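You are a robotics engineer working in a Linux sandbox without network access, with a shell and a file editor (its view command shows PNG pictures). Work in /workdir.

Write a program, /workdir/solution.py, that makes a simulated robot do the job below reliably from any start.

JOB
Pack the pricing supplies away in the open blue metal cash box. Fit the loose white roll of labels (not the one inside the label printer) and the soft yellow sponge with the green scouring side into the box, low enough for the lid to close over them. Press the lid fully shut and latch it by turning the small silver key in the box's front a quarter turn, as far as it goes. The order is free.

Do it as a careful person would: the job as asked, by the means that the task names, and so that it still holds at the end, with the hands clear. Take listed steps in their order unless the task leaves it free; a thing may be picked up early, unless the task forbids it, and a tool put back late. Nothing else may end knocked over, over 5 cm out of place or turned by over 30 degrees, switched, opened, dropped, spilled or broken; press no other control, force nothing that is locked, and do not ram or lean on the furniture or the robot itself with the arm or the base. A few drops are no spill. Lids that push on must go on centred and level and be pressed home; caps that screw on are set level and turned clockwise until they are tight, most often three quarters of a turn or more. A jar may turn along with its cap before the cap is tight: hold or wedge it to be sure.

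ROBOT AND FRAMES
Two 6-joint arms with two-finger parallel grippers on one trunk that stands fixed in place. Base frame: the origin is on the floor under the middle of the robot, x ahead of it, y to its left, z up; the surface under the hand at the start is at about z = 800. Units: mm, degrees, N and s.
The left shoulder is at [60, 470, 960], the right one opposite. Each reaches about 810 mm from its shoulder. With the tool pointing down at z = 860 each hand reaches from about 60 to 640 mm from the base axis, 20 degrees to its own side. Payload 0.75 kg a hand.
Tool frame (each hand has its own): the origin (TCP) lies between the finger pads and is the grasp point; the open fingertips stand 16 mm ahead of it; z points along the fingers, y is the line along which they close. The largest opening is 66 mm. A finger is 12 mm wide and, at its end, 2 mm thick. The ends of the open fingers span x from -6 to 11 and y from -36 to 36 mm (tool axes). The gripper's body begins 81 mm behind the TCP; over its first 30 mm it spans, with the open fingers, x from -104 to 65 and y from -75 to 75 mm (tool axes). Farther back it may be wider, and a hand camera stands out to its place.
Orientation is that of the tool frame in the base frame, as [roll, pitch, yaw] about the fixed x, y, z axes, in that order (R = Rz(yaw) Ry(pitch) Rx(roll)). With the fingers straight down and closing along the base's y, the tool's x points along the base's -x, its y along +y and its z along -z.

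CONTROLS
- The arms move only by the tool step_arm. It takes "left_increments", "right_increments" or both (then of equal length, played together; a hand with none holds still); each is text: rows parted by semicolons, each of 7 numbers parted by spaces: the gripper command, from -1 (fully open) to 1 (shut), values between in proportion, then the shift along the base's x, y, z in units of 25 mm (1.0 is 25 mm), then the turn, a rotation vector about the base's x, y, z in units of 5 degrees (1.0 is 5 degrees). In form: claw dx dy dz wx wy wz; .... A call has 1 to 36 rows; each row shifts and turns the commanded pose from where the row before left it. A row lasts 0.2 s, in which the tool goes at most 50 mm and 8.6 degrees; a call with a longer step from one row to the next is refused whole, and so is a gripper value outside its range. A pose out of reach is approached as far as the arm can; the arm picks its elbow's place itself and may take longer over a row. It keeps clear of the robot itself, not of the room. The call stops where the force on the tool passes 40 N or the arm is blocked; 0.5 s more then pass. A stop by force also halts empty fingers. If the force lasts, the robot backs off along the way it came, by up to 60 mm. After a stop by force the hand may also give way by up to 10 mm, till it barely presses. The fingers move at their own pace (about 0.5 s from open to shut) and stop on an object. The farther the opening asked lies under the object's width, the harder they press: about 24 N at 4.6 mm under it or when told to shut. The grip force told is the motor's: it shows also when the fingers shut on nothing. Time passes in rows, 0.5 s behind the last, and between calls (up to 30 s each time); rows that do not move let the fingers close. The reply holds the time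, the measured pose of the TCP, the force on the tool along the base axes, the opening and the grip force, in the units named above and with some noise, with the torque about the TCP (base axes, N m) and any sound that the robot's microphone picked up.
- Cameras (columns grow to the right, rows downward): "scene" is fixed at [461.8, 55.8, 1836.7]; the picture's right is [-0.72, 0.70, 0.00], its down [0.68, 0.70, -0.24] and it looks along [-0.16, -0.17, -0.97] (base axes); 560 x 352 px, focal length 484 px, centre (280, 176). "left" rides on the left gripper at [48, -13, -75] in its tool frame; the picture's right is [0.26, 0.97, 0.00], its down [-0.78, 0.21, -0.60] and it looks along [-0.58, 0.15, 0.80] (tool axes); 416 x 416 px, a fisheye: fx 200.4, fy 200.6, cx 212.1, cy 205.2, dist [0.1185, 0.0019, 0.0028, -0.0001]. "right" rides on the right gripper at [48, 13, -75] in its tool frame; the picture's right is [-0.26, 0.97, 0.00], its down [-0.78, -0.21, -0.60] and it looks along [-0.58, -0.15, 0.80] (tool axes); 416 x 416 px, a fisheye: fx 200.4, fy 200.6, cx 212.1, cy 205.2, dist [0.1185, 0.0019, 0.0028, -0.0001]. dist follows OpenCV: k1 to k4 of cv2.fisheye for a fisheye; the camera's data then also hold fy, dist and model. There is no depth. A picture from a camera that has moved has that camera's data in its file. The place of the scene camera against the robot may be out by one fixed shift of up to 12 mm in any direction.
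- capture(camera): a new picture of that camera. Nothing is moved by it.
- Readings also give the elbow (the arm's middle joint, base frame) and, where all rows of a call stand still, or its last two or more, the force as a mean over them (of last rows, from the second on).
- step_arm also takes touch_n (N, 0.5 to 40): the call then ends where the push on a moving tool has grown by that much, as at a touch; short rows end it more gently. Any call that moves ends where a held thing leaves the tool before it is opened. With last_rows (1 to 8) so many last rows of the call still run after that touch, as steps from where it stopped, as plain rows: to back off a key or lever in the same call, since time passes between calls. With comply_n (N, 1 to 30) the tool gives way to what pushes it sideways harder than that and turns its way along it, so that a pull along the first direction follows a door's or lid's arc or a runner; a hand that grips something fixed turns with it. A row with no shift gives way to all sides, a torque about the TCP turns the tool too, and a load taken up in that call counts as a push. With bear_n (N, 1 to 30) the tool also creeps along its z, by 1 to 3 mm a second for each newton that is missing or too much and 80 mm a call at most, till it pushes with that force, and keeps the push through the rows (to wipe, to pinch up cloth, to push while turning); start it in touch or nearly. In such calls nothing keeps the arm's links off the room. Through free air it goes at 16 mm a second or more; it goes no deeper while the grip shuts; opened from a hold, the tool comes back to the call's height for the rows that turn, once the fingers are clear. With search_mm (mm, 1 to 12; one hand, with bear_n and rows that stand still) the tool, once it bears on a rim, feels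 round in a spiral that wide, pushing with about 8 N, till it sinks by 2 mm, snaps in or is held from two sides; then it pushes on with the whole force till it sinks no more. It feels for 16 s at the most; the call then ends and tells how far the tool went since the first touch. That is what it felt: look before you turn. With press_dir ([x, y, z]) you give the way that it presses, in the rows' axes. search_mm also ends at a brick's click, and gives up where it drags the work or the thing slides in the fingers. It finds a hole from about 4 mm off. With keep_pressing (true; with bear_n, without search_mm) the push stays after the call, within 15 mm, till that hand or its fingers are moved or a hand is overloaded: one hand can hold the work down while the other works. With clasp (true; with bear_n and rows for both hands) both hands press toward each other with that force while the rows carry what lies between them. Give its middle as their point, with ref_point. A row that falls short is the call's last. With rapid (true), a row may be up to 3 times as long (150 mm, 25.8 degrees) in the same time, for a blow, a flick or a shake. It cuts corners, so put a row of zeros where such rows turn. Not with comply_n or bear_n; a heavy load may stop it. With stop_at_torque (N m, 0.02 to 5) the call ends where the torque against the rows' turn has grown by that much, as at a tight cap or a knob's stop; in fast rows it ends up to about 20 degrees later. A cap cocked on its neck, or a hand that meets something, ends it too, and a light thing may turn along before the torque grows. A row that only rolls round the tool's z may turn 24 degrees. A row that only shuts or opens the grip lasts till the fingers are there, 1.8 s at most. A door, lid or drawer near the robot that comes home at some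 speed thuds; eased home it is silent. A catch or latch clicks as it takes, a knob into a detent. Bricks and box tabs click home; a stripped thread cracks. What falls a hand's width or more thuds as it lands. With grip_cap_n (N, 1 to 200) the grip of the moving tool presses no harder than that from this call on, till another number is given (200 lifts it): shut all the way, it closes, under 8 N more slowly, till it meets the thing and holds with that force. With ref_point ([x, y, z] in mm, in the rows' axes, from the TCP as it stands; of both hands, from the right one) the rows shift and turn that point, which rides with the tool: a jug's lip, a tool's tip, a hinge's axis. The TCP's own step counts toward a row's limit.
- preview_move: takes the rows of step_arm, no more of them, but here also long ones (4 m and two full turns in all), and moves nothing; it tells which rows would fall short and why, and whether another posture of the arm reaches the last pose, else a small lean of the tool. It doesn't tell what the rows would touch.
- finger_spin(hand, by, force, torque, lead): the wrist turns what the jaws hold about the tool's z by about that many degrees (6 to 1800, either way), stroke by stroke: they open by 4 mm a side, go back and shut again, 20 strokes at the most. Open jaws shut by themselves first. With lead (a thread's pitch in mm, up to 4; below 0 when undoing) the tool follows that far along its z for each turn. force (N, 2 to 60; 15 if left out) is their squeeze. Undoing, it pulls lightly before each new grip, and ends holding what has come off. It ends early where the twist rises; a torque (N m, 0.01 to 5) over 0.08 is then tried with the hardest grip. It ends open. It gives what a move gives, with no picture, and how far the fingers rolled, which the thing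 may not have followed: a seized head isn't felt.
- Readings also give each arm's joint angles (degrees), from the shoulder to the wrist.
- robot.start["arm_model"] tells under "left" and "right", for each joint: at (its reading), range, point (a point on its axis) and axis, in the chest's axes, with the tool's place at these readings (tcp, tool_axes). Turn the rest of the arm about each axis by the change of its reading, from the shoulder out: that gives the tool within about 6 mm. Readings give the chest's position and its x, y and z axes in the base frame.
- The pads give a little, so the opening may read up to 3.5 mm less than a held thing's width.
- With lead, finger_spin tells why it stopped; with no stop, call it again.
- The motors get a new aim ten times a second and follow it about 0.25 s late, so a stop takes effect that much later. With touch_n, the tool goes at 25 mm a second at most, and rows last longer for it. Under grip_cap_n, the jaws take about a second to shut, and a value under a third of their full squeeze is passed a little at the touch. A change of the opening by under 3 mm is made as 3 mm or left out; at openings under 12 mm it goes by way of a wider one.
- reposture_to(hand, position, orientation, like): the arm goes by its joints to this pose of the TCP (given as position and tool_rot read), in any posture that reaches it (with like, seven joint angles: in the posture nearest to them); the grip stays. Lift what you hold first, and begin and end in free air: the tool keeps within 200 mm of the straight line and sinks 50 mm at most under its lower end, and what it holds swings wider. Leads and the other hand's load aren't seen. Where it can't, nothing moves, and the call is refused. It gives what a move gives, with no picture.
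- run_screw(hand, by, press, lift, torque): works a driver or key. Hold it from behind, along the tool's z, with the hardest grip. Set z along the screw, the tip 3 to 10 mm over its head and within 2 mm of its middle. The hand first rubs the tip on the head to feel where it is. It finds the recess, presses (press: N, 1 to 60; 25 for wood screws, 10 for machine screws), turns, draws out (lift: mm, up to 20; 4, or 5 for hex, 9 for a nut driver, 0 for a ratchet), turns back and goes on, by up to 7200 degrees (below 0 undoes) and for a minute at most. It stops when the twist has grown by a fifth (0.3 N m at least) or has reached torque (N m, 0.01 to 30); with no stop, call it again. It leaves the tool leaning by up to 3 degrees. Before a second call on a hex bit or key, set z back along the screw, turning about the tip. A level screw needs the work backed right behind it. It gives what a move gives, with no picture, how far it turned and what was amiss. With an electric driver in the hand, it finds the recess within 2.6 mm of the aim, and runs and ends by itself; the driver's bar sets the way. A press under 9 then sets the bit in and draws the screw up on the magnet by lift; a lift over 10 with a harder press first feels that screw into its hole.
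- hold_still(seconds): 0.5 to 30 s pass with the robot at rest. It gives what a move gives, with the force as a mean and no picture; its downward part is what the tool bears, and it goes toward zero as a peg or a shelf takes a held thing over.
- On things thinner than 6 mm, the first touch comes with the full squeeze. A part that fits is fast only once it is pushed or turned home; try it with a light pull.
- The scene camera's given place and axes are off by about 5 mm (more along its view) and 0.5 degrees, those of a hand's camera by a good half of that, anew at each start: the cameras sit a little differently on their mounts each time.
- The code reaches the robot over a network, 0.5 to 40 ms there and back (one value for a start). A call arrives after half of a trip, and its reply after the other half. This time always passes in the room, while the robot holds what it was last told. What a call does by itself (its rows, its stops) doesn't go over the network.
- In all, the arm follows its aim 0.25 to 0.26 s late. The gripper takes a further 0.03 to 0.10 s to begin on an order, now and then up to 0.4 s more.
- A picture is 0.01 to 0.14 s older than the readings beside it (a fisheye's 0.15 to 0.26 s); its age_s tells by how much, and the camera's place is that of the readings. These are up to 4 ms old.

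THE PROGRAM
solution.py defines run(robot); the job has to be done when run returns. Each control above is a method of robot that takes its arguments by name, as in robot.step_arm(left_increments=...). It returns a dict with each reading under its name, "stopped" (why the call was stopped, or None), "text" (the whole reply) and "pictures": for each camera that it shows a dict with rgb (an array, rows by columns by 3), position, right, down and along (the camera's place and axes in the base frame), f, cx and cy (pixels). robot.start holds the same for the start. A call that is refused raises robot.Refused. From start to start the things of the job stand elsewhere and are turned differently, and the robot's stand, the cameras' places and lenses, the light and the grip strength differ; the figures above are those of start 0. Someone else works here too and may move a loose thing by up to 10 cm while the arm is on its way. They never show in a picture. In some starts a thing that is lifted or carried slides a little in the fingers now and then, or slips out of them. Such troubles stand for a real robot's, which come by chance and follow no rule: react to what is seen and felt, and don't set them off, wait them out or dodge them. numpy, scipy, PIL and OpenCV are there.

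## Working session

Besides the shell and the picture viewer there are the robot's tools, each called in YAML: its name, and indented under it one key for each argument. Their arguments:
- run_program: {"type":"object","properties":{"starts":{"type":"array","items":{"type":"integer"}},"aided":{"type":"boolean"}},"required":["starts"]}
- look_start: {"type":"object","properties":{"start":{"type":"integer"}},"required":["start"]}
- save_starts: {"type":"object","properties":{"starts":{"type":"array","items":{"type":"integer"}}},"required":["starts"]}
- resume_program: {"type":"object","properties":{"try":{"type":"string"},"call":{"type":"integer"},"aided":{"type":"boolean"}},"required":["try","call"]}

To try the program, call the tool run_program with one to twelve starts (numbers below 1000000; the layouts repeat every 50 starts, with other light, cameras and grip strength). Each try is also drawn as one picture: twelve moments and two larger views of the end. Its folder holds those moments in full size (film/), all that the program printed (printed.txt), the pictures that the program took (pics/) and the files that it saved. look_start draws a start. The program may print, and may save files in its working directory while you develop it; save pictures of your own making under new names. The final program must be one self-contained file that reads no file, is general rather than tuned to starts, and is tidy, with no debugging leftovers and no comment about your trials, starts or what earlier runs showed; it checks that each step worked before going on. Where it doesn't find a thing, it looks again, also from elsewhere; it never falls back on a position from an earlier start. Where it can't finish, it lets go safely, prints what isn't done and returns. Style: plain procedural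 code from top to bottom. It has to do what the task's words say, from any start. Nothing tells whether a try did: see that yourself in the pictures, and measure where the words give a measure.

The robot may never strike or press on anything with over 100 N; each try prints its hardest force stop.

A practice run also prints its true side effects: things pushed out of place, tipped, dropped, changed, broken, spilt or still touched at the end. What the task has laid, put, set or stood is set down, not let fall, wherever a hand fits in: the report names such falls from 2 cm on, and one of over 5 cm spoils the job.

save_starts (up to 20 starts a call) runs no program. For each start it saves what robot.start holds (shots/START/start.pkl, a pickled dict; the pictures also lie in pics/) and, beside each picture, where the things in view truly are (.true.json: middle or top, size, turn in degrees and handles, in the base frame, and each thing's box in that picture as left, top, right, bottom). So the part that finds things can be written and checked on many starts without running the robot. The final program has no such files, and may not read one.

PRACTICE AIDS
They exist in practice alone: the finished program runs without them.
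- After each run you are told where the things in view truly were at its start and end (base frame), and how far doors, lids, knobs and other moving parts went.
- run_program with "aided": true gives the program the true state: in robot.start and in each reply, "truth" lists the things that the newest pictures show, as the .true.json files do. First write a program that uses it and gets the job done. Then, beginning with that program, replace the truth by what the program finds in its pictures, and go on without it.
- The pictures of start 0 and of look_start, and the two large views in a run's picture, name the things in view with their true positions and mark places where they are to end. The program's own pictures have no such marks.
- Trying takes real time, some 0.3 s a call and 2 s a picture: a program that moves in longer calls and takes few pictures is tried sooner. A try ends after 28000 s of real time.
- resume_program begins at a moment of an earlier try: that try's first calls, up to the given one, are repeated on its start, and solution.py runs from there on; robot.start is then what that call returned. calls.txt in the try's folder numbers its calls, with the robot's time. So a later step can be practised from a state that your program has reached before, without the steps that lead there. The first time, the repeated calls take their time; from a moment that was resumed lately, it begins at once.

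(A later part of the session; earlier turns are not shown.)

run_program:
  starts: [100003,250007,371011,480014,512017,633019,704021,850022,918025,77026,3028,999029]
  aided: false

```text
start 100003: the program ran to its end; ended at 231 s after 126 calls; force stops 0; side effects: none; picture: runs/056_start100003/film.png
truly, at the start (base frame, mm): label roll middle [446.0, -361.0, 831.0], turned 164.0 degrees; cash box top [478.0, 0.0, 803.0], turned -90.0 degrees; sponge middle [263.0, 238.0, 816.0]; cash box lid middle [601.0, 0.0, 933.0], turned to 105.0 degrees (shut 0.0, open 105.0); cash box key middle [381.0, 4.0, 826.0], turned to -0.0 degrees (shut 0.0, open 90.0); cash box middle [471.0, 0.0, 828.0], turned -90.0 degrees; rubber stamp middle [530.0, -280.0, 839.0], turned -90.0 degrees
truly, at the end (base frame, mm): label roll middle [457.0, -72.0, 835.0], turned -121.0 degrees; cash box lid middle [470.0, 0.0, 876.0], turned to -0.0 degrees (shut 0.0, open 105.0); cash box key middle [384.0, 3.0, 832.0], turned to 90.0 degrees (shut 0.0, open 90.0); spray bottle middle [525.0, 580.0, 935.0], turned -70.0 degrees; rubber stamp middle [530.0, -280.0, 839.0], turned -90.0 degrees; measuring jug middle [530.0, -660.0, 872.0], turned 10.0 degrees; stock card middle [540.0, 220.0, 800.0], turned -90.0 degrees
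truly, parts that move: cash box lid turns from 0 (shut) to 105 (open) degrees: 105 at the start, -0 to 105 on the way, -0 at the end; cash box key turns from 0 (shut) to 90 (open) degrees: -0 at the start, -0 to 90 on the way, 90 at the end; spray bottle trigger turns from 0 (shut) to 20 (open) degrees: -0 at the start, -0 to -0 on the way, -0 at the end; print key slides from 0 (shut) to 3 (open) mm: -0 at the start, -0 to -0 on the way, -0 at the end; clear key slides from 0 (shut) to 3 (open) mm: -0 at the start, -0 to -0 on the way, -0 at the end; power slider slides from 0 (shut) to 16 (open) mm: 0 at the start, 0 to 0 on the way, 0 at the end; label station lid turns from 0 (shut) to 105 (open) degrees: -0 at the start, -0 to -0 on the way, -0 at the end
The roll and the sponge are in the box, the lid is shut and the key is turned.

start 250007: the program ran to its end; ended at 221 s after 115 calls; force stops 0; side effects: none; picture: runs/056_start250007/film.png
truly, at the start (base frame, mm): label roll middle [394.0, -129.0, 831.0], turned -174.0 degrees; cash box top [528.0, 50.0, 803.0], turned -90.0 degrees; sponge middle [506.0, 380.0, 816.0]; cash box lid middle [651.0, 50.0, 933.0], turned to 105.0 degrees (shut 0.0, open 105.0); cash box key middle [431.0, 54.0, 826.0], turned to -0.0 degrees (shut 0.0, open 90.0); cash box middle [521.0, 50.0, 828.0], turned -90.0 degrees; stock card middle [590.0, 270.0, 800.0], turned -90.0 degrees
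truly, at the end (base frame, mm): label roll middle [535.0, -14.0, 835.0], turned 156.0 degrees; cash box lid middle [518.0, 48.0, 876.0], turned to -0.0 degrees (shut 0.0, open 105.0); cash box key middle [432.0, 50.0, 832.0], turned to 90.0 degrees (shut 0.0, open 90.0); spray bottle trigger middle [562.0, 664.0, 1025.0], turned to -0.0 degrees (shut 0.0, open 20.0); measuring jug middle [580.0, -610.0, 872.0], turned 10.0 degrees; spray bottle middle [575.0, 630.0, 935.0], turned -70.0 degrees
truly, parts that move: cash box lid turns from 0 (shut) to 105 (open) degrees: 105 at the start, -0 to 105 on the way, -0 at the end; cash box key turns from 0 (shut) to 90 (open) degrees: -0 at the start, -0 to 90 on the way, 90 at the end; spray bottle trigger turns from 0 (shut) to 20 (open) degrees: -0 at the start, -0 to -0 on the way, -0 at the end; label station lid turns from 0 (shut) to 105 (open) degrees: -0 at the start, -0 to -0 on the way, -0 at the end
The roll and the sponge are in the box, the lid is shut and the key is turned.

start 371011: the program ran to its end; ended at 230 s after 127 calls; force stops 0; side effects: none; picture: runs/056_start371011/film.png
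truly, at the start (base frame, mm): label roll middle [452.0, -330.0, 831.0], turned 103.0 degrees; cash box top [478.0, 0.0, 803.0], turned -90.0 degrees; sponge middle [479.0, 376.0, 816.0]; cash box lid middle [601.0, 0.0, 933.0], turned to 105.0 degrees (shut 0.0, open 105.0); cash box key middle [381.0, 4.0, 826.0], turned to -0.0 degrees (shut 0.0, open 90.0); cash box middle [471.0, 0.0, 828.0], turned -90.0 degrees; stock card middle [540.0, 220.0, 800.0], turned -90.0 degrees
truly, at the end (base frame, mm): label roll middle [468.0, -69.0, 835.0], turned 178.0 degrees; cash box lid middle [467.0, 1.0, 876.0], turned to -0.0 degrees (shut 0.0, open 105.0); cash box key middle [381.0, 3.0, 832.0], turned to 90.0 degrees (shut 0.0, open 90.0); spray bottle middle [525.0, 580.0, 935.0], turned -70.0 degrees; rubber stamp middle [530.0, -280.0, 839.0], turned -90.0 degrees; measuring jug middle [530.0, -660.0, 872.0], turned 10.0 degrees; stock card middle [540.0, 220.0, 800.0], turned -90.0 degrees; print key middle [612.0, -516.0, 852.0], slid to -0.0 (shut 0.0, open 3.0)
truly, parts that move: cash box lid turns from 0 (shut) to 105 (open) degrees: 105 at the start, -0 to 105 on the way, -0 at the end; cash box key turns from 0 (shut) to 90 (open) degrees: -0 at the start, -0 to 90 on the way, 90 at the end; print key slides from 0 (shut) to 3 (open) mm: -0 at the start, -0 to -0 on the way, -0 at the end; spray bottle trigger turns from 0 (shut) to 20 (open) degrees: -0 at the start, -0 to -0 on the way, -0 at the end; clear key slides from 0 (shut) to 3 (open) mm: -0 at the start, -0 to -0 on the way, -0 at the end; label station lid turns from 0 (shut) to 105 (open) degrees: -0 at the start, -0 to -0 on the way, -0 at the end; power slider slides from 0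 (shut) to 16 (open) mm: 0 at the start, 0 to 0 on the way, 0 at the end
The roll and the sponge are in the box, the lid is shut and the key is turned.

start 480014: the program ran to its end; ended at 221 s after 114 calls; force stops 0; side effects: none; picture: runs/056_start480014/film.png
truly, at the start (base frame, mm): label roll middle [336.0, -340.0, 831.0], turned 15.0 degrees; cash box top [478.0, 0.0, 803.0], turned -90.0 degrees; sponge middle [398.0, 361.0, 816.0]; cash box lid middle [601.0, 0.0, 933.0], turned to 105.0 degrees (shut 0.0, open 105.0); cash box key middle [381.0, 4.0, 826.0], turned to -0.0 degrees (shut 0.0, open 90.0); cash box middle [471.0, 0.0, 828.0], turned -90.0 degrees; stock card middle [540.0, 220.0, 800.0], turned -90.0 degrees; rubber stamp middle [530.0, -280.0, 839.0], turned -90.0 degrees
truly, at the end (base frame, mm): label roll middle [469.0, -59.0, 835.0], turned 71.0 degrees; cash box lid middle [467.0, 1.0, 876.0], turned to -0.0 degrees (shut 0.0, open 105.0); cash box key middle [381.0, 3.0, 832.0], turned to 90.0 degrees (shut 0.0, open 90.0); spray bottle middle [525.0, 580.0, 935.0], turned -70.0 degrees; rubber stamp middle [530.0, -280.0, 839.0], turned -90.0 degrees; measuring jug middle [530.0, -660.0, 872.0], turned 10.0 degrees; stock card middle [540.0, 220.0, 800.0], turned -90.0 degrees; print key middle [612.0, -516.0, 852.0], slid to -0.0 (shut 0.0, open 3.0)
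truly, parts that move: cash box lid turns from 0 (shut) to 105 (open) degrees: 105 at the start, -0 to 105 on the way, -0 at the end; cash box key turns from 0 (shut) to 90 (open) degrees: -0 at the start, -0 to 90 on the way, 90 at the end; spray bottle trigger turns from 0 (shut) to 20 (open) degrees: -0 at the start, -0 to -0 on the way, -0 at the end; print key slides from 0 (shut) to 3 (open) mm: -0 at the start, -0 to -0 on the way, -0 at the end; clear key slides from 0 (shut) to 3 (open) mm: -0 at the start, -0 to -0 on the way, -0 at the end; power slider slides from 0 (shut) to 16 (open) mm: 0 at the start, 0 to 0 on the way, 0 at the end; label station lid turns from 0 (shut) to 105 (open) degrees: -0 at the start, -0 to -0 on the way, -0 at the end
The roll and the sponge are in the box, the lid is shut and the key is turned.

start 512017: the program ran to its end; ended at 231 s after 131 calls; force stops 0; side effects: none; picture: runs/056_start512017/film.png
truly, at the start (base frame, mm): label roll middle [457.0, -224.0, 831.0], turned 107.0 degrees; cash box top [478.0, 0.0, 803.0], turned -90.0 degrees; sponge middle [312.0, 167.0, 816.0]; cash box lid middle [601.0, 0.0, 933.0], turned to 105.0 degrees (shut 0.0, open 105.0); cash box key middle [381.0, 4.0, 826.0], turned to -0.0 degrees (shut 0.0, open 90.0); cash box middle [471.0, 0.0, 828.0], turned -90.0 degrees; rubber stamp middle [530.0, -280.0, 839.0], turned -90.0 degrees; stock card middle [540.0, 220.0, 800.0], turned -90.0 degrees
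truly, at the end (base frame, mm): label roll middle [468.0, -58.0, 835.0], turned 166.0 degrees; cash box lid middle [468.0, 1.0, 876.0], turned to -0.0 degrees (shut 0.0, open 105.0); cash box key middle [382.0, 3.0, 832.0], turned to 90.0 degrees (shut 0.0, open 90.0); spray bottle trigger middle [512.0, 614.0, 1025.0], turned to -0.0 degrees (shut 0.0, open 20.0); spray bottle middle [525.0, 580.0, 935.0], turned -70.0 degrees; rubber stamp middle [530.0, -280.0, 839.0], turned -90.0 degrees; measuring jug middle [530.0, -660.0, 872.0], turned 10.0 degrees; print key middle [612.0, -516.0, 852.0], slid to -0.0 (shut 0.0, open 3.0); stock card middle [540.0, 220.0, 800.0], turned -90.0 degrees
truly, parts that move: cash box lid turns from 0 (shut) to 105 (open) degrees: 105 at the start, -0 to 105 on the way, -0 at the end; cash box key turns from 0 (shut) to 90 (open) degrees: -0 at the start, -0 to 90 on the way, 90 at the end; spray bottle trigger turns from 0 (shut) to 20 (open) degrees: -0 at the start, -0 to -0 on the way, -0 at the end; print key slides from 0 (shut) to 3 (open) mm: -0 at the start, -0 to -0 on the way, -0 at the end; clear key slides from 0 (shut) to 3 (open) mm: -0 at the start, -0 to -0 on the way, -0 at the end; power slider slides from 0 (shut) to 16 (open) mm: 0 at the start, 0 to 0 on the way, 0 at the end; label station lid turns from 0 (shut) to 105 (open) degrees: -0 at the start, -0 to -0 on the way, -0 at the end
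The roll and the sponge are in the box, the lid is shut and the key is turned.

start 633019: the program ran to its end; ended at 225 s after 121 calls; force stops 0; side effects: none; picture: runs/056_start633019/film.png
truly, at the start (base frame, mm): label roll middle [457.0, -364.0, 831.0], turned -123.0 degrees; cash box top [478.0, 0.0, 803.0], turned -90.0 degrees; sponge middle [462.0, 369.0, 816.0]; cash box lid middle [601.0, 0.0, 933.0], turned to 105.0 degrees (shut 0.0, open 105.0); cash box key middle [381.0, 4.0, 826.0], turned to -0.0 degrees (shut 0.0, open 90.0); cash box middle [471.0, 0.0, 828.0], turned -90.0 degrees; rubber stamp middle [530.0, -280.0, 839.0], turned -90.0 degrees
truly, at the end (base frame, mm): label roll middle [467.0, -70.0, 835.0], turned -50.0 degrees; cash box lid middle [468.0, 1.0, 876.0], turned to -0.0 degrees (shut 0.0, open 105.0); cash box key middle [382.0, 5.0, 832.0], turned to 90.0 degrees (shut 0.0, open 90.0); spray bottle trigger middle [513.0, 614.0, 1025.0], turned to -0.0 degrees (shut 0.0, open 20.0); spray bottle middle [525.0, 580.0, 935.0], turned -70.0 degrees; rubber stamp middle [530.0, -280.0, 839.0], turned -90.0 degrees; measuring jug middle [530.0, -660.0, 872.0], turned 10.0 degrees; print key middle [612.0, -516.0, 852.0], slid to -0.0 (shut 0.0, open 3.0); stock card middle [540.0, 220.0, 800.0], turned -90.0 degrees
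truly, parts that move: cash box lid turns from 0 (shut) to 105 (open) degrees: 105 at the start, -0 to 105 on the way, -0 at the end; cash box key turns from 0 (shut) to 90 (open) degrees: -0 at the start, -0 to 90 on the way, 90 at the end; spray bottle trigger turns from 0 (shut) to 20 (open) degrees: -0 at the start, -0 to -0 on the way, -0 at the end; print key slides from 0 (shut) to 3 (open) mm: -0 at the start, -0 to -0 on the way, -0 at the end; clear key slides from 0 (shut) to 3 (open) mm: -0 at the start, -0 to -0 on the way, -0 at the end; label station lid turns from 0 (shut) to 105 (open) degrees: -0 at the start, -0 to -0 on the way, -0 at the end; power slider slides from 0 (shut) to 16 (open) mm: 0 at the start, 0 to 0 on the way, 0 at the end
The roll and the sponge are in the box, the lid is shut and the key is turned.

start 704021: the program ran to its end; ended at 222 s after 120 calls; force stops 0; side effects: none; picture: runs/056_start704021/film.png
truly, at the start (base frame, mm): label roll middle [250.0, -182.0, 831.0], turned -4.0 degrees; cash box top [478.0, 0.0, 803.0], turned -90.0 degrees; sponge middle [310.0, 178.0, 816.0]; cash box lid middle [601.0, 0.0, 933.0], turned to 105.0 degrees (shut 0.0, open 105.0); cash box key middle [381.0, 4.0, 826.0], turned to -0.0 degrees (shut 0.0, open 90.0); cash box middle [471.0, 0.0, 828.0], turned -90.0 degrees; rubber stamp middle [530.0, -280.0, 839.0], turned -90.0 degrees; stock card middle [540.0, 220.0, 800.0], turned -90.0 degrees
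truly, at the end (base frame, mm): label roll middle [468.0, -68.0, 835.0], turned 40.0 degrees; cash box lid middle [467.0, 0.0, 876.0], turned to -0.0 degrees (shut 0.0, open 105.0); cash box key middle [381.0, 2.0, 832.0], turned to 90.0 degrees (shut 0.0, open 90.0); spray bottle middle [525.0, 580.0, 935.0], turned -70.0 degrees; rubber stamp middle [530.0, -280.0, 839.0], turned -90.0 degrees; measuring jug middle [530.0, -660.0, 872.0], turned 10.0 degrees; print key middle [612.0, -516.0, 852.0], slid to -0.0 (shut 0.0, open 3.0); stock card middle [540.0, 220.0, 800.0], turned -90.0 degrees
truly, parts that move: cash box lid turns from 0 (shut) to 105 (open) degrees: 105 at the start, -0 to 105 on the way, -0 at the end; cash box key turns from 0 (shut) to 90 (open) degrees: -0 at the start, -0 to 90 on the way, 90 at the end; print key slides from 0 (shut) to 3 (open) mm: -0 at the start, -0 to -0 on the way, -0 at the end; spray bottle trigger turns from 0 (shut) to 20 (open) degrees: -0 at the start, -0 to -0 on the way, -0 at the end; label station lid turns from 0 (shut) to 105 (open) degrees: -0 at the start, -0 to -0 on the way, -0 at the end
The roll and the sponge are in the box, the lid is shut and the key is turned.

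start 850022: the program ran to its end; ended at 267 s after 143 calls; force stops 0; side effects: none; picture: runs/056_start850022/film.png
truly, at the start (base frame, mm): label roll middle [424.0, -252.0, 831.0], turned 44.0 degrees; cash box top [565.0, 125.0, 803.0], turned -93.0 degrees; sponge middle [379.0, 261.0, 816.0]; cash box lid middle [688.0, 119.0, 933.0], turned to 105.0 degrees (shut 0.0, open 105.0); cash box key middle [468.0, 135.0, 826.0], turned to -0.0 degrees (shut 0.0, open 90.0); stock card middle [540.0, 320.0, 800.0], turned -90.0 degrees; rubber stamp middle [530.0, -180.0, 839.0], turned -90.0 degrees; cash box middle [558.0, 126.0, 828.0], turned -93.0 degrees
truly, at the end (base frame, mm): cash box lid middle [556.0, 125.0, 876.0], turned to -0.0 degrees (shut 0.0, open 105.0); cash box key middle [470.0, 132.0, 832.0], turned to 90.0 degrees (shut 0.0, open 90.0); measuring jug middle [530.0, -560.0, 872.0], turned 10.0 degrees; stock card middle [540.0, 320.0, 800.0], turned -90.0 degrees; spray bottle trigger middle [513.0, 714.0, 1025.0], turned to -0.0 degrees (shut 0.0, open 20.0); power slider middle [601.0, -479.0, 856.0], slid to 0.0 (shut 0.0, open 16.0); print key middle [612.0, -416.0, 852.0], slid to -0.0 (shut 0.0, open 3.0); clear key middle [612.0, -448.0, 852.0], slid to -0.0 (shut 0.0, open 3.0); spray bottle middle [525.0, 680.0, 935.0], turned -70.0 degrees; rubber stamp middle [530.0, -180.0, 839.0], turned -90.0 degrees
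truly, parts that move: cash box lid turns from 0 (shut) to 105 (open) degrees: 105 at the start, -0 to 105 on the way, -0 at the end; cash box key turns from 0 (shut) to 90 (open) degrees: -0 at the start, -0 to 90 on the way, 90 at the end; power slider slides from 0 (shut) to 16 (open) mm: 0 at the start, 0 to 0 on the way, 0 at the end; print key slides from 0 (shut) to 3 (open) mm: -0 at the start, -0 to -0 on the way, -0 at the end; clear key slides from 0 (shut) to 3 (open) mm: -0 at the start, -0 to -0 on the way, -0 at the end; spray bottle trigger turns from 0 (shut) to 20 (open) degrees: -0 at the start, -0 to -0 on the way, -0 at the end; label station lid turns from 0 (shut) to 105 (open) degrees: -0 at the start, -0 to -0 on the way, -0 at the end
The roll and the sponge are in the box, the lid is shut and the key is turned.

start 918025: the program ran to its end; ended at 227 s after 124 calls; force stops 0; side effects: none; picture: runs/056_start918025/film.png
truly, at the start (base frame, mm): label roll middle [315.0, -129.0, 831.0], turned 92.0 degrees; cash box top [478.0, 50.0, 803.0], turned -90.0 degrees; sponge middle [410.0, 427.0, 816.0]; cash box lid middle [601.0, 50.0, 933.0], turned to 105.0 degrees (shut 0.0, open 105.0); cash box key middle [381.0, 54.0, 826.0], turned to -0.0 degrees (shut 0.0, open 90.0); cash box middle [471.0, 50.0, 828.0], turned -90.0 degrees; stock card middle [540.0, 270.0, 800.0], turned -90.0 degrees; rubber stamp middle [530.0, -230.0, 839.0], turned -90.0 degrees
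truly, at the end (base frame, mm): label roll middle [487.0, -27.0, 835.0], turned 78.0 degrees; cash box lid middle [467.0, 50.0, 876.0], turned to -0.0 degrees (shut 0.0, open 105.0); cash box key middle [381.0, 52.0, 832.0], turned to 90.0 degrees (shut 0.0, open 90.0); spray bottle middle [525.0, 630.0, 935.0], turned -70.0 degrees; measuring jug middle [530.0, -610.0, 872.0], turned 10.0 degrees; stock card middle [540.0, 270.0, 800.0], turned -90.0 degrees; rubber stamp middle [530.0, -230.0, 839.0], turned -90.0 degrees; print key middle [612.0, -466.0, 852.0], slid to -0.0 (shut 0.0, open 3.0); power slider middle [601.0, -529.0, 856.0], slid to 0.0 (shut 0.0, open 16.0); clear key middle [612.0, -498.0, 852.0], slid to -0.0 (shut 0.0, open 3.0)
truly, parts that move: cash box lid turns from 0 (shut) to 105 (open) degrees: 105 at the start, -0 to 105 on the way, -0 at the end; cash box key turns from 0 (shut) to 90 (open) degrees: -0 at the start, -0 to 90 on the way, 90 at the end; spray bottle trigger turns from 0 (shut) to 20 (open) degrees: -0 at the start, -0 to -0 on the way, -0 at the end; print key slides from 0 (shut) to 3 (open) mm: -0 at the start, -0 to -0 on the way, -0 at the end; power slider slides from 0 (shut) to 16 (open) mm: 0 at the start, 0 to 0 on the way, 0 at the end; clear key slides from 0 (shut) to 3 (open) mm: -0 at the start, -0 to -0 on the way, -0 at the end; label station lid turns from 0 (shut) to 105 (open) degrees: -0 at the start, -0 to -0 on the way, -0 at the end
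The roll and the sponge are in the box, the lid is shut and the key is turned.

start 77026: the program ran to its end; ended at 229 s after 120 calls; force stops 0; side effects: none; picture: runs/056_start77026/film.png
truly, at the start (base frame, mm): label roll middle [376.0, -270.0, 831.0], turned 75.0 degrees; cash box top [530.0, 71.0, 803.0], turned -92.0 degrees; sponge middle [496.0, 387.0, 816.0]; cash box lid middle [653.0, 67.0, 933.0], turned to 105.0 degrees (shut 0.0, open 105.0); cash box middle [523.0, 71.0, 828.0], turned -92.0 degrees; rubber stamp middle [530.0, -230.0, 839.0], turned -90.0 degrees
truly, at the end (base frame, mm): cash box lid middle [519.0, 72.0, 876.0], turned to -0.0 degrees (shut 0.0, open 105.0); cash box key middle [433.0, 76.0, 832.0], turned to 90.0 degrees (shut 0.0, open 90.0); spray bottle trigger middle [513.0, 664.0, 1025.0], turned to -0.0 degrees (shut 0.0, open 20.0); spray bottle middle [525.0, 630.0, 935.0], turned -70.0 degrees; measuring jug middle [530.0, -610.0, 872.0], turned 10.0 degrees; rubber stamp middle [530.0, -230.0, 839.0], turned -90.0 degrees; stock card middle [540.0, 270.0, 800.0], turned -90.0 degrees; print key middle [612.0, -466.0, 852.0], slid to -0.0 (shut 0.0, open 3.0); power slider middle [601.0, -529.0, 856.0], slid to 0.0 (shut 0.0, open 16.0); clear key middle [612.0, -498.0, 852.0], slid to -0.0 (shut 0.0, open 3.0)
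truly, parts that move: cash box lid turns from 0 (shut) to 105 (open) degrees: 105 at the start, -0 to 105 on the way, -0 at the end; spray bottle trigger turns from 0 (shut) to 20 (open) degrees: -0 at the start, -0 to -0 on the way, -0 at the end; print key slides from 0 (shut) to 3 (open) mm: -0 at the start, -0 to -0 on the way, -0 at the end; power slider slides from 0 (shut) to 16 (open) mm: 0 at the start, 0 to 0 on the way, 0 at the end; clear key slides from 0 (shut) to 3 (open) mm: -0 at the start, -0 to -0 on the way, -0 at the end; cash box key turns from 0 (shut) to 90 (open) degrees: -0 at the start, -0 to 90 on the way, 90 at the end; label station lid turns from 0 (shut) to 105 (open) degrees: -0 at the start, -0 to -0 on the way, -0 at the end
The roll and the sponge are in the box, the lid is shut and the key is turned.

start 3028: the program ran to its end; ended at 223 s after 120 calls; force stops 0; side effects: none; picture: runs/056_start3028/film.png
truly, at the start (base frame, mm): label roll middle [416.0, -153.0, 831.0], turned 135.0 degrees; cash box top [528.0, 50.0, 803.0], turned -90.0 degrees; sponge middle [355.0, 267.0, 816.0]; cash box lid middle [651.0, 50.0, 933.0], turned to 105.0 degrees (shut 0.0, open 105.0); cash box key middle [431.0, 54.0, 826.0], turned to -0.0 degrees (shut 0.0, open 90.0); cash box middle [521.0, 50.0, 828.0], turned -90.0 degrees; stock card middle [590.0, 270.0, 800.0], turned -90.0 degrees
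truly, at the end (base frame, mm): label roll middle [519.0, -9.0, 835.0], turned 104.0 degrees; cash box lid middle [517.0, 49.0, 876.0], turned to -0.0 degrees (shut 0.0, open 105.0); cash box key middle [431.0, 51.0, 832.0], turned to 90.0 degrees (shut 0.0, open 90.0); spray bottle middle [575.0, 630.0, 935.0], turned -70.0 degrees
truly, parts that move: cash box lid turns from 0 (shut) to 105 (open) degrees: 105 at the start, -0 to 105 on the way, -0 at the end; cash box key turns from 0 (shut) to 90 (open) degrees: -0 at the start, -0 to 90 on the way, 90 at the end; spray bottle trigger turns from 0 (shut) to 20 (open) degrees: -0 at the start, -0 to -0 on the way, -0 at the end; label station lid turns from 0 (shut) to 105 (open) degrees: -0 at the start, -0 to -0 on the way, -0 at the end
The roll and the sponge are in the box, the lid is shut and the key is turned.

start 999029: the program ran to its end; ended at 224 s after 115 calls; force stops 0; side effects: none; picture: runs/056_start999029/film.png
truly, at the start (base frame, mm): label roll middle [449.0, -285.0, 831.0], turned 125.0 degrees; cash box top [478.0, 0.0, 803.0], turned -90.0 degrees; sponge middle [447.0, 273.0, 816.0]; cash box lid middle [601.0, 0.0, 933.0], turned to 105.0 degrees (shut 0.0, open 105.0); cash box key middle [381.0, 4.0, 826.0], turned to -0.0 degrees (shut 0.0, open 90.0); cash box middle [471.0, 0.0, 828.0], turned -90.0 degrees; stock card middle [540.0, 220.0, 800.0], turned -90.0 degrees
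truly, at the end (base frame, mm): label roll middle [469.0, -70.0, 835.0], turned -131.0 degrees; cash box lid middle [468.0, -1.0, 876.0], turned to -0.0 degrees (shut 0.0, open 105.0); cash box key middle [382.0, 1.0, 832.0], turned to 90.0 degrees (shut 0.0, open 90.0); spray bottle middle [525.0, 580.0, 935.0], turned -70.0 degrees; rubber stamp middle [530.0, -280.0, 839.0], turned -90.0 degrees; measuring jug middle [530.0, -660.0, 872.0], turned 10.0 degrees; stock card middle [540.0, 220.0, 800.0], turned -90.0 degrees; print key middle [612.0, -516.0, 852.0], slid to -0.0 (shut 0.0, open 3.0)
truly, parts that move: cash box lid turns from 0 (shut) to 105 (open) degrees: 105 at the start, -0 to 105 on the way, -0 at the end; cash box key turns from 0 (shut) to 90 (open) degrees: -0 at the start, -0 to 90 on the way, 90 at the end; spray bottle trigger turns from 0 (shut) to 20 (open) degrees: -0 at the start, -0 to -0 on the way, -0 at the end; label station lid turns from 0 (shut) to 105 (open) degrees: -0 at the start, -0 to -0 on the way, -0 at the end; print key slides from 0 (shut) to 3 (open) mm: -0 at the start, -0 to -0 on the way, -0 at the end; clear key slides from 0 (shut) to 3 (open) mm: -0 at the start, -0 to -0 on the way, -0 at the end
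The roll and the sponge are in the box, the lid is shut and the key is turned.
```

```bash
cd /workdir; python - <<'EOF'
import glob,os
from PIL import Image, ImageDraw
dirs=sorted(glob.glob('runs/056_start*'))+['runs/052_start104','runs/054_start43','runs/054_start44','runs/054_start49','runs/053_start34']
ims=[]
for d in dirs:
    p=sorted(glob.glob(d+'/pics/*.png'))
    f=p[-10] if '056' in d[:9] or '052' in d[:9] else p[-9]
    im=Image.open(f).convert('RGB').resize((320,320))
    ImageDraw.Draw(im).text((4,4),d[9:]+' '+os.path.basename(f),fill=(255,0,0))
    ims.append(im)
W=6;H=(len(ims)+W-1)//W
M=Image.new('RGB',(320*W,320*H))
for i,im in enumerate(ims): M.paste(im,(320*(i%W),320*(i//W)))
M.save('dev/mont_in.png')
EOF
cmp solution.py runs/056_start3028/solution.py && echo same; python dev/lint.py; grep -n "open(\|truth\|pickle\|dbg" solution.py; grep -c . runs/05[2346]_*/printed.txt | grep -v ':1$'; sed -n 1,25p solution.py
```

```text
same
unused top ['run']
key? roll; key? sponge; 1490 lines
1282:def lid_stands_open(view):
1311:    if lid_stands_open(look(hand)):
"""Packs the sponge and the label roll into the cash box, shuts its lid and turns its key.

The scene's camera finds the things, and the hands' cameras refine each place before the fingers go there.
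Every view of the box also corrects the arms' joint errors. Poses are 4 x 4 matrices, in mm and degrees.
"""
import cv2
import numpy as np
from scipy.spatial.transform import Rotation

TABLE = 800.0
X, Y, Z = np.eye(3)

# Box frame: origin on the table under its middle, x toward the hinge, y to the left.
BOX_X, BOX_Y, BOX_H, HINGE_H, LID_H, LID_OPEN = 85.0, 125.0, 52.0, 53.0, 30.0, 105.0
KEY = np.array([-108.0, 0.0, 27.0])
KEY_END = 116.0  # the hand rolls past the key's stop by the play of its grip
ROLL_R, ROLL_H, CORE_R = 29.0, 62.0, 12.0
SPONGE = np.array([46.5, 31.5, 31.0])  # half its length, half its width, its height
FLOOR = 3.0  # the box's floor over the table
CARRY = dict(roll=88.0, sponge=100.0)  # how high each is lifted to pass over the box's wall
SQUEEZE = dict(roll=20, sponge=9)  # N
TRIES = 8  # for each step of the job


# ---------------------------------------------------------------- geometry
```

View /workdir/dev/mont_in.png

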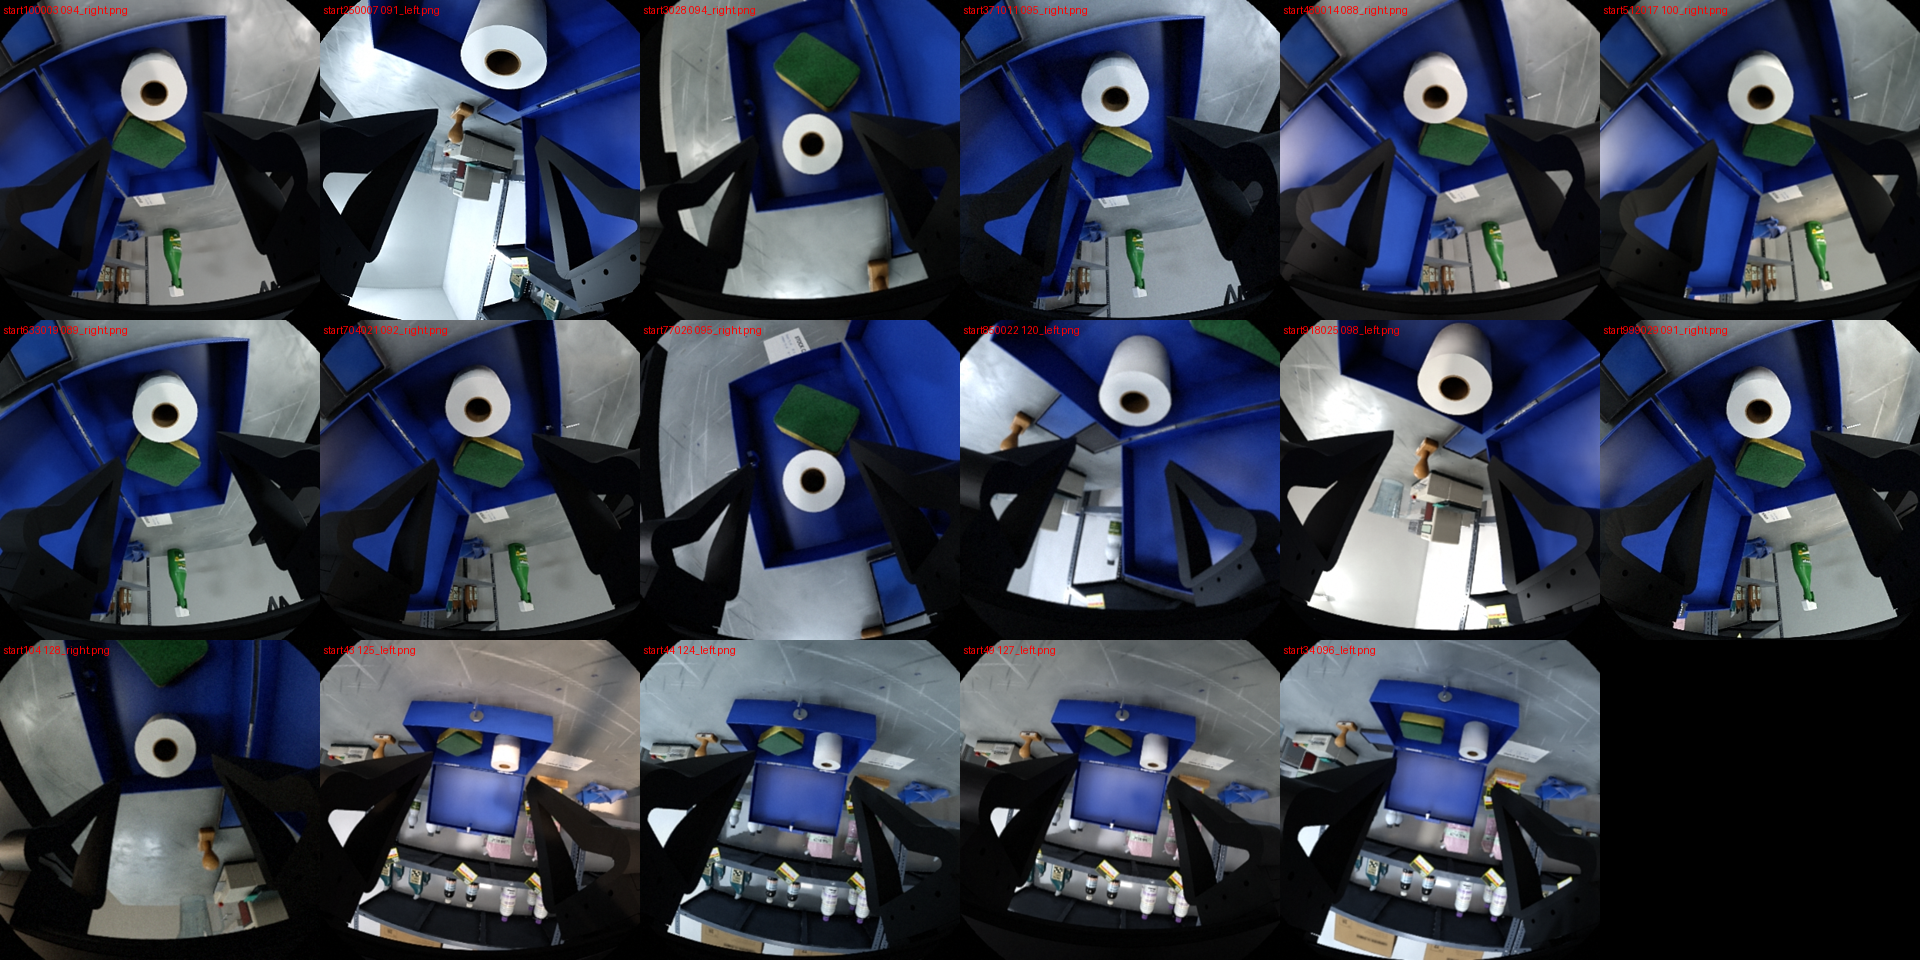

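```bash
cd /workdir; python - <<'EOF'
import glob,os
from PIL import Image, ImageDraw
M=Image.new('RGB',(416*3,416))
for i,d in enumerate(['runs/056_start250007','runs/056_start918025','runs/056_start850022']):
    f=sorted(glob.glob(d+'/pics/*.png'))[-9]
    im=Image.open(f).convert('RGB'); ImageDraw.Draw(im).text((4,4),d[9:],fill=(255,0,0)); M.paste(im,(416*i,0))
M.save('dev/mont_in.png')
EOF
```

```text
(no output)
```

View /workdir/dev/mont_in.png

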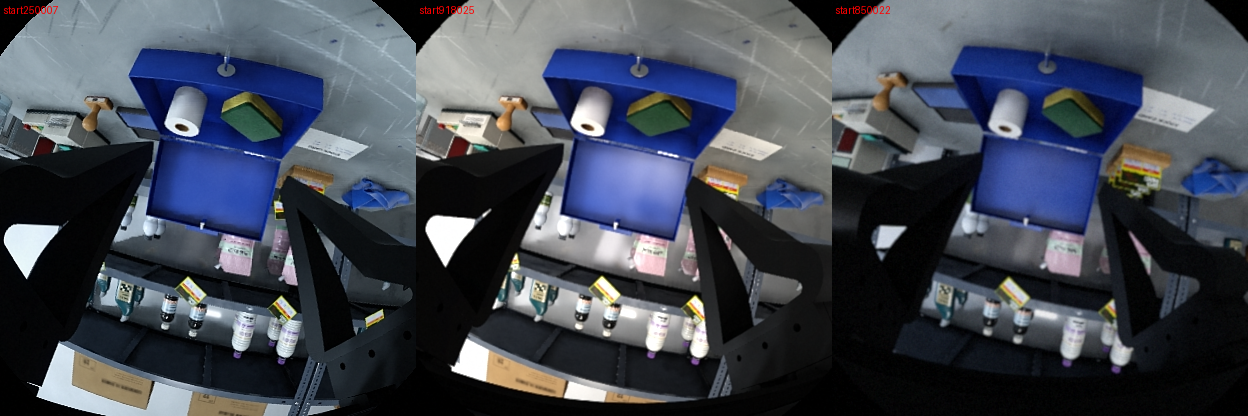

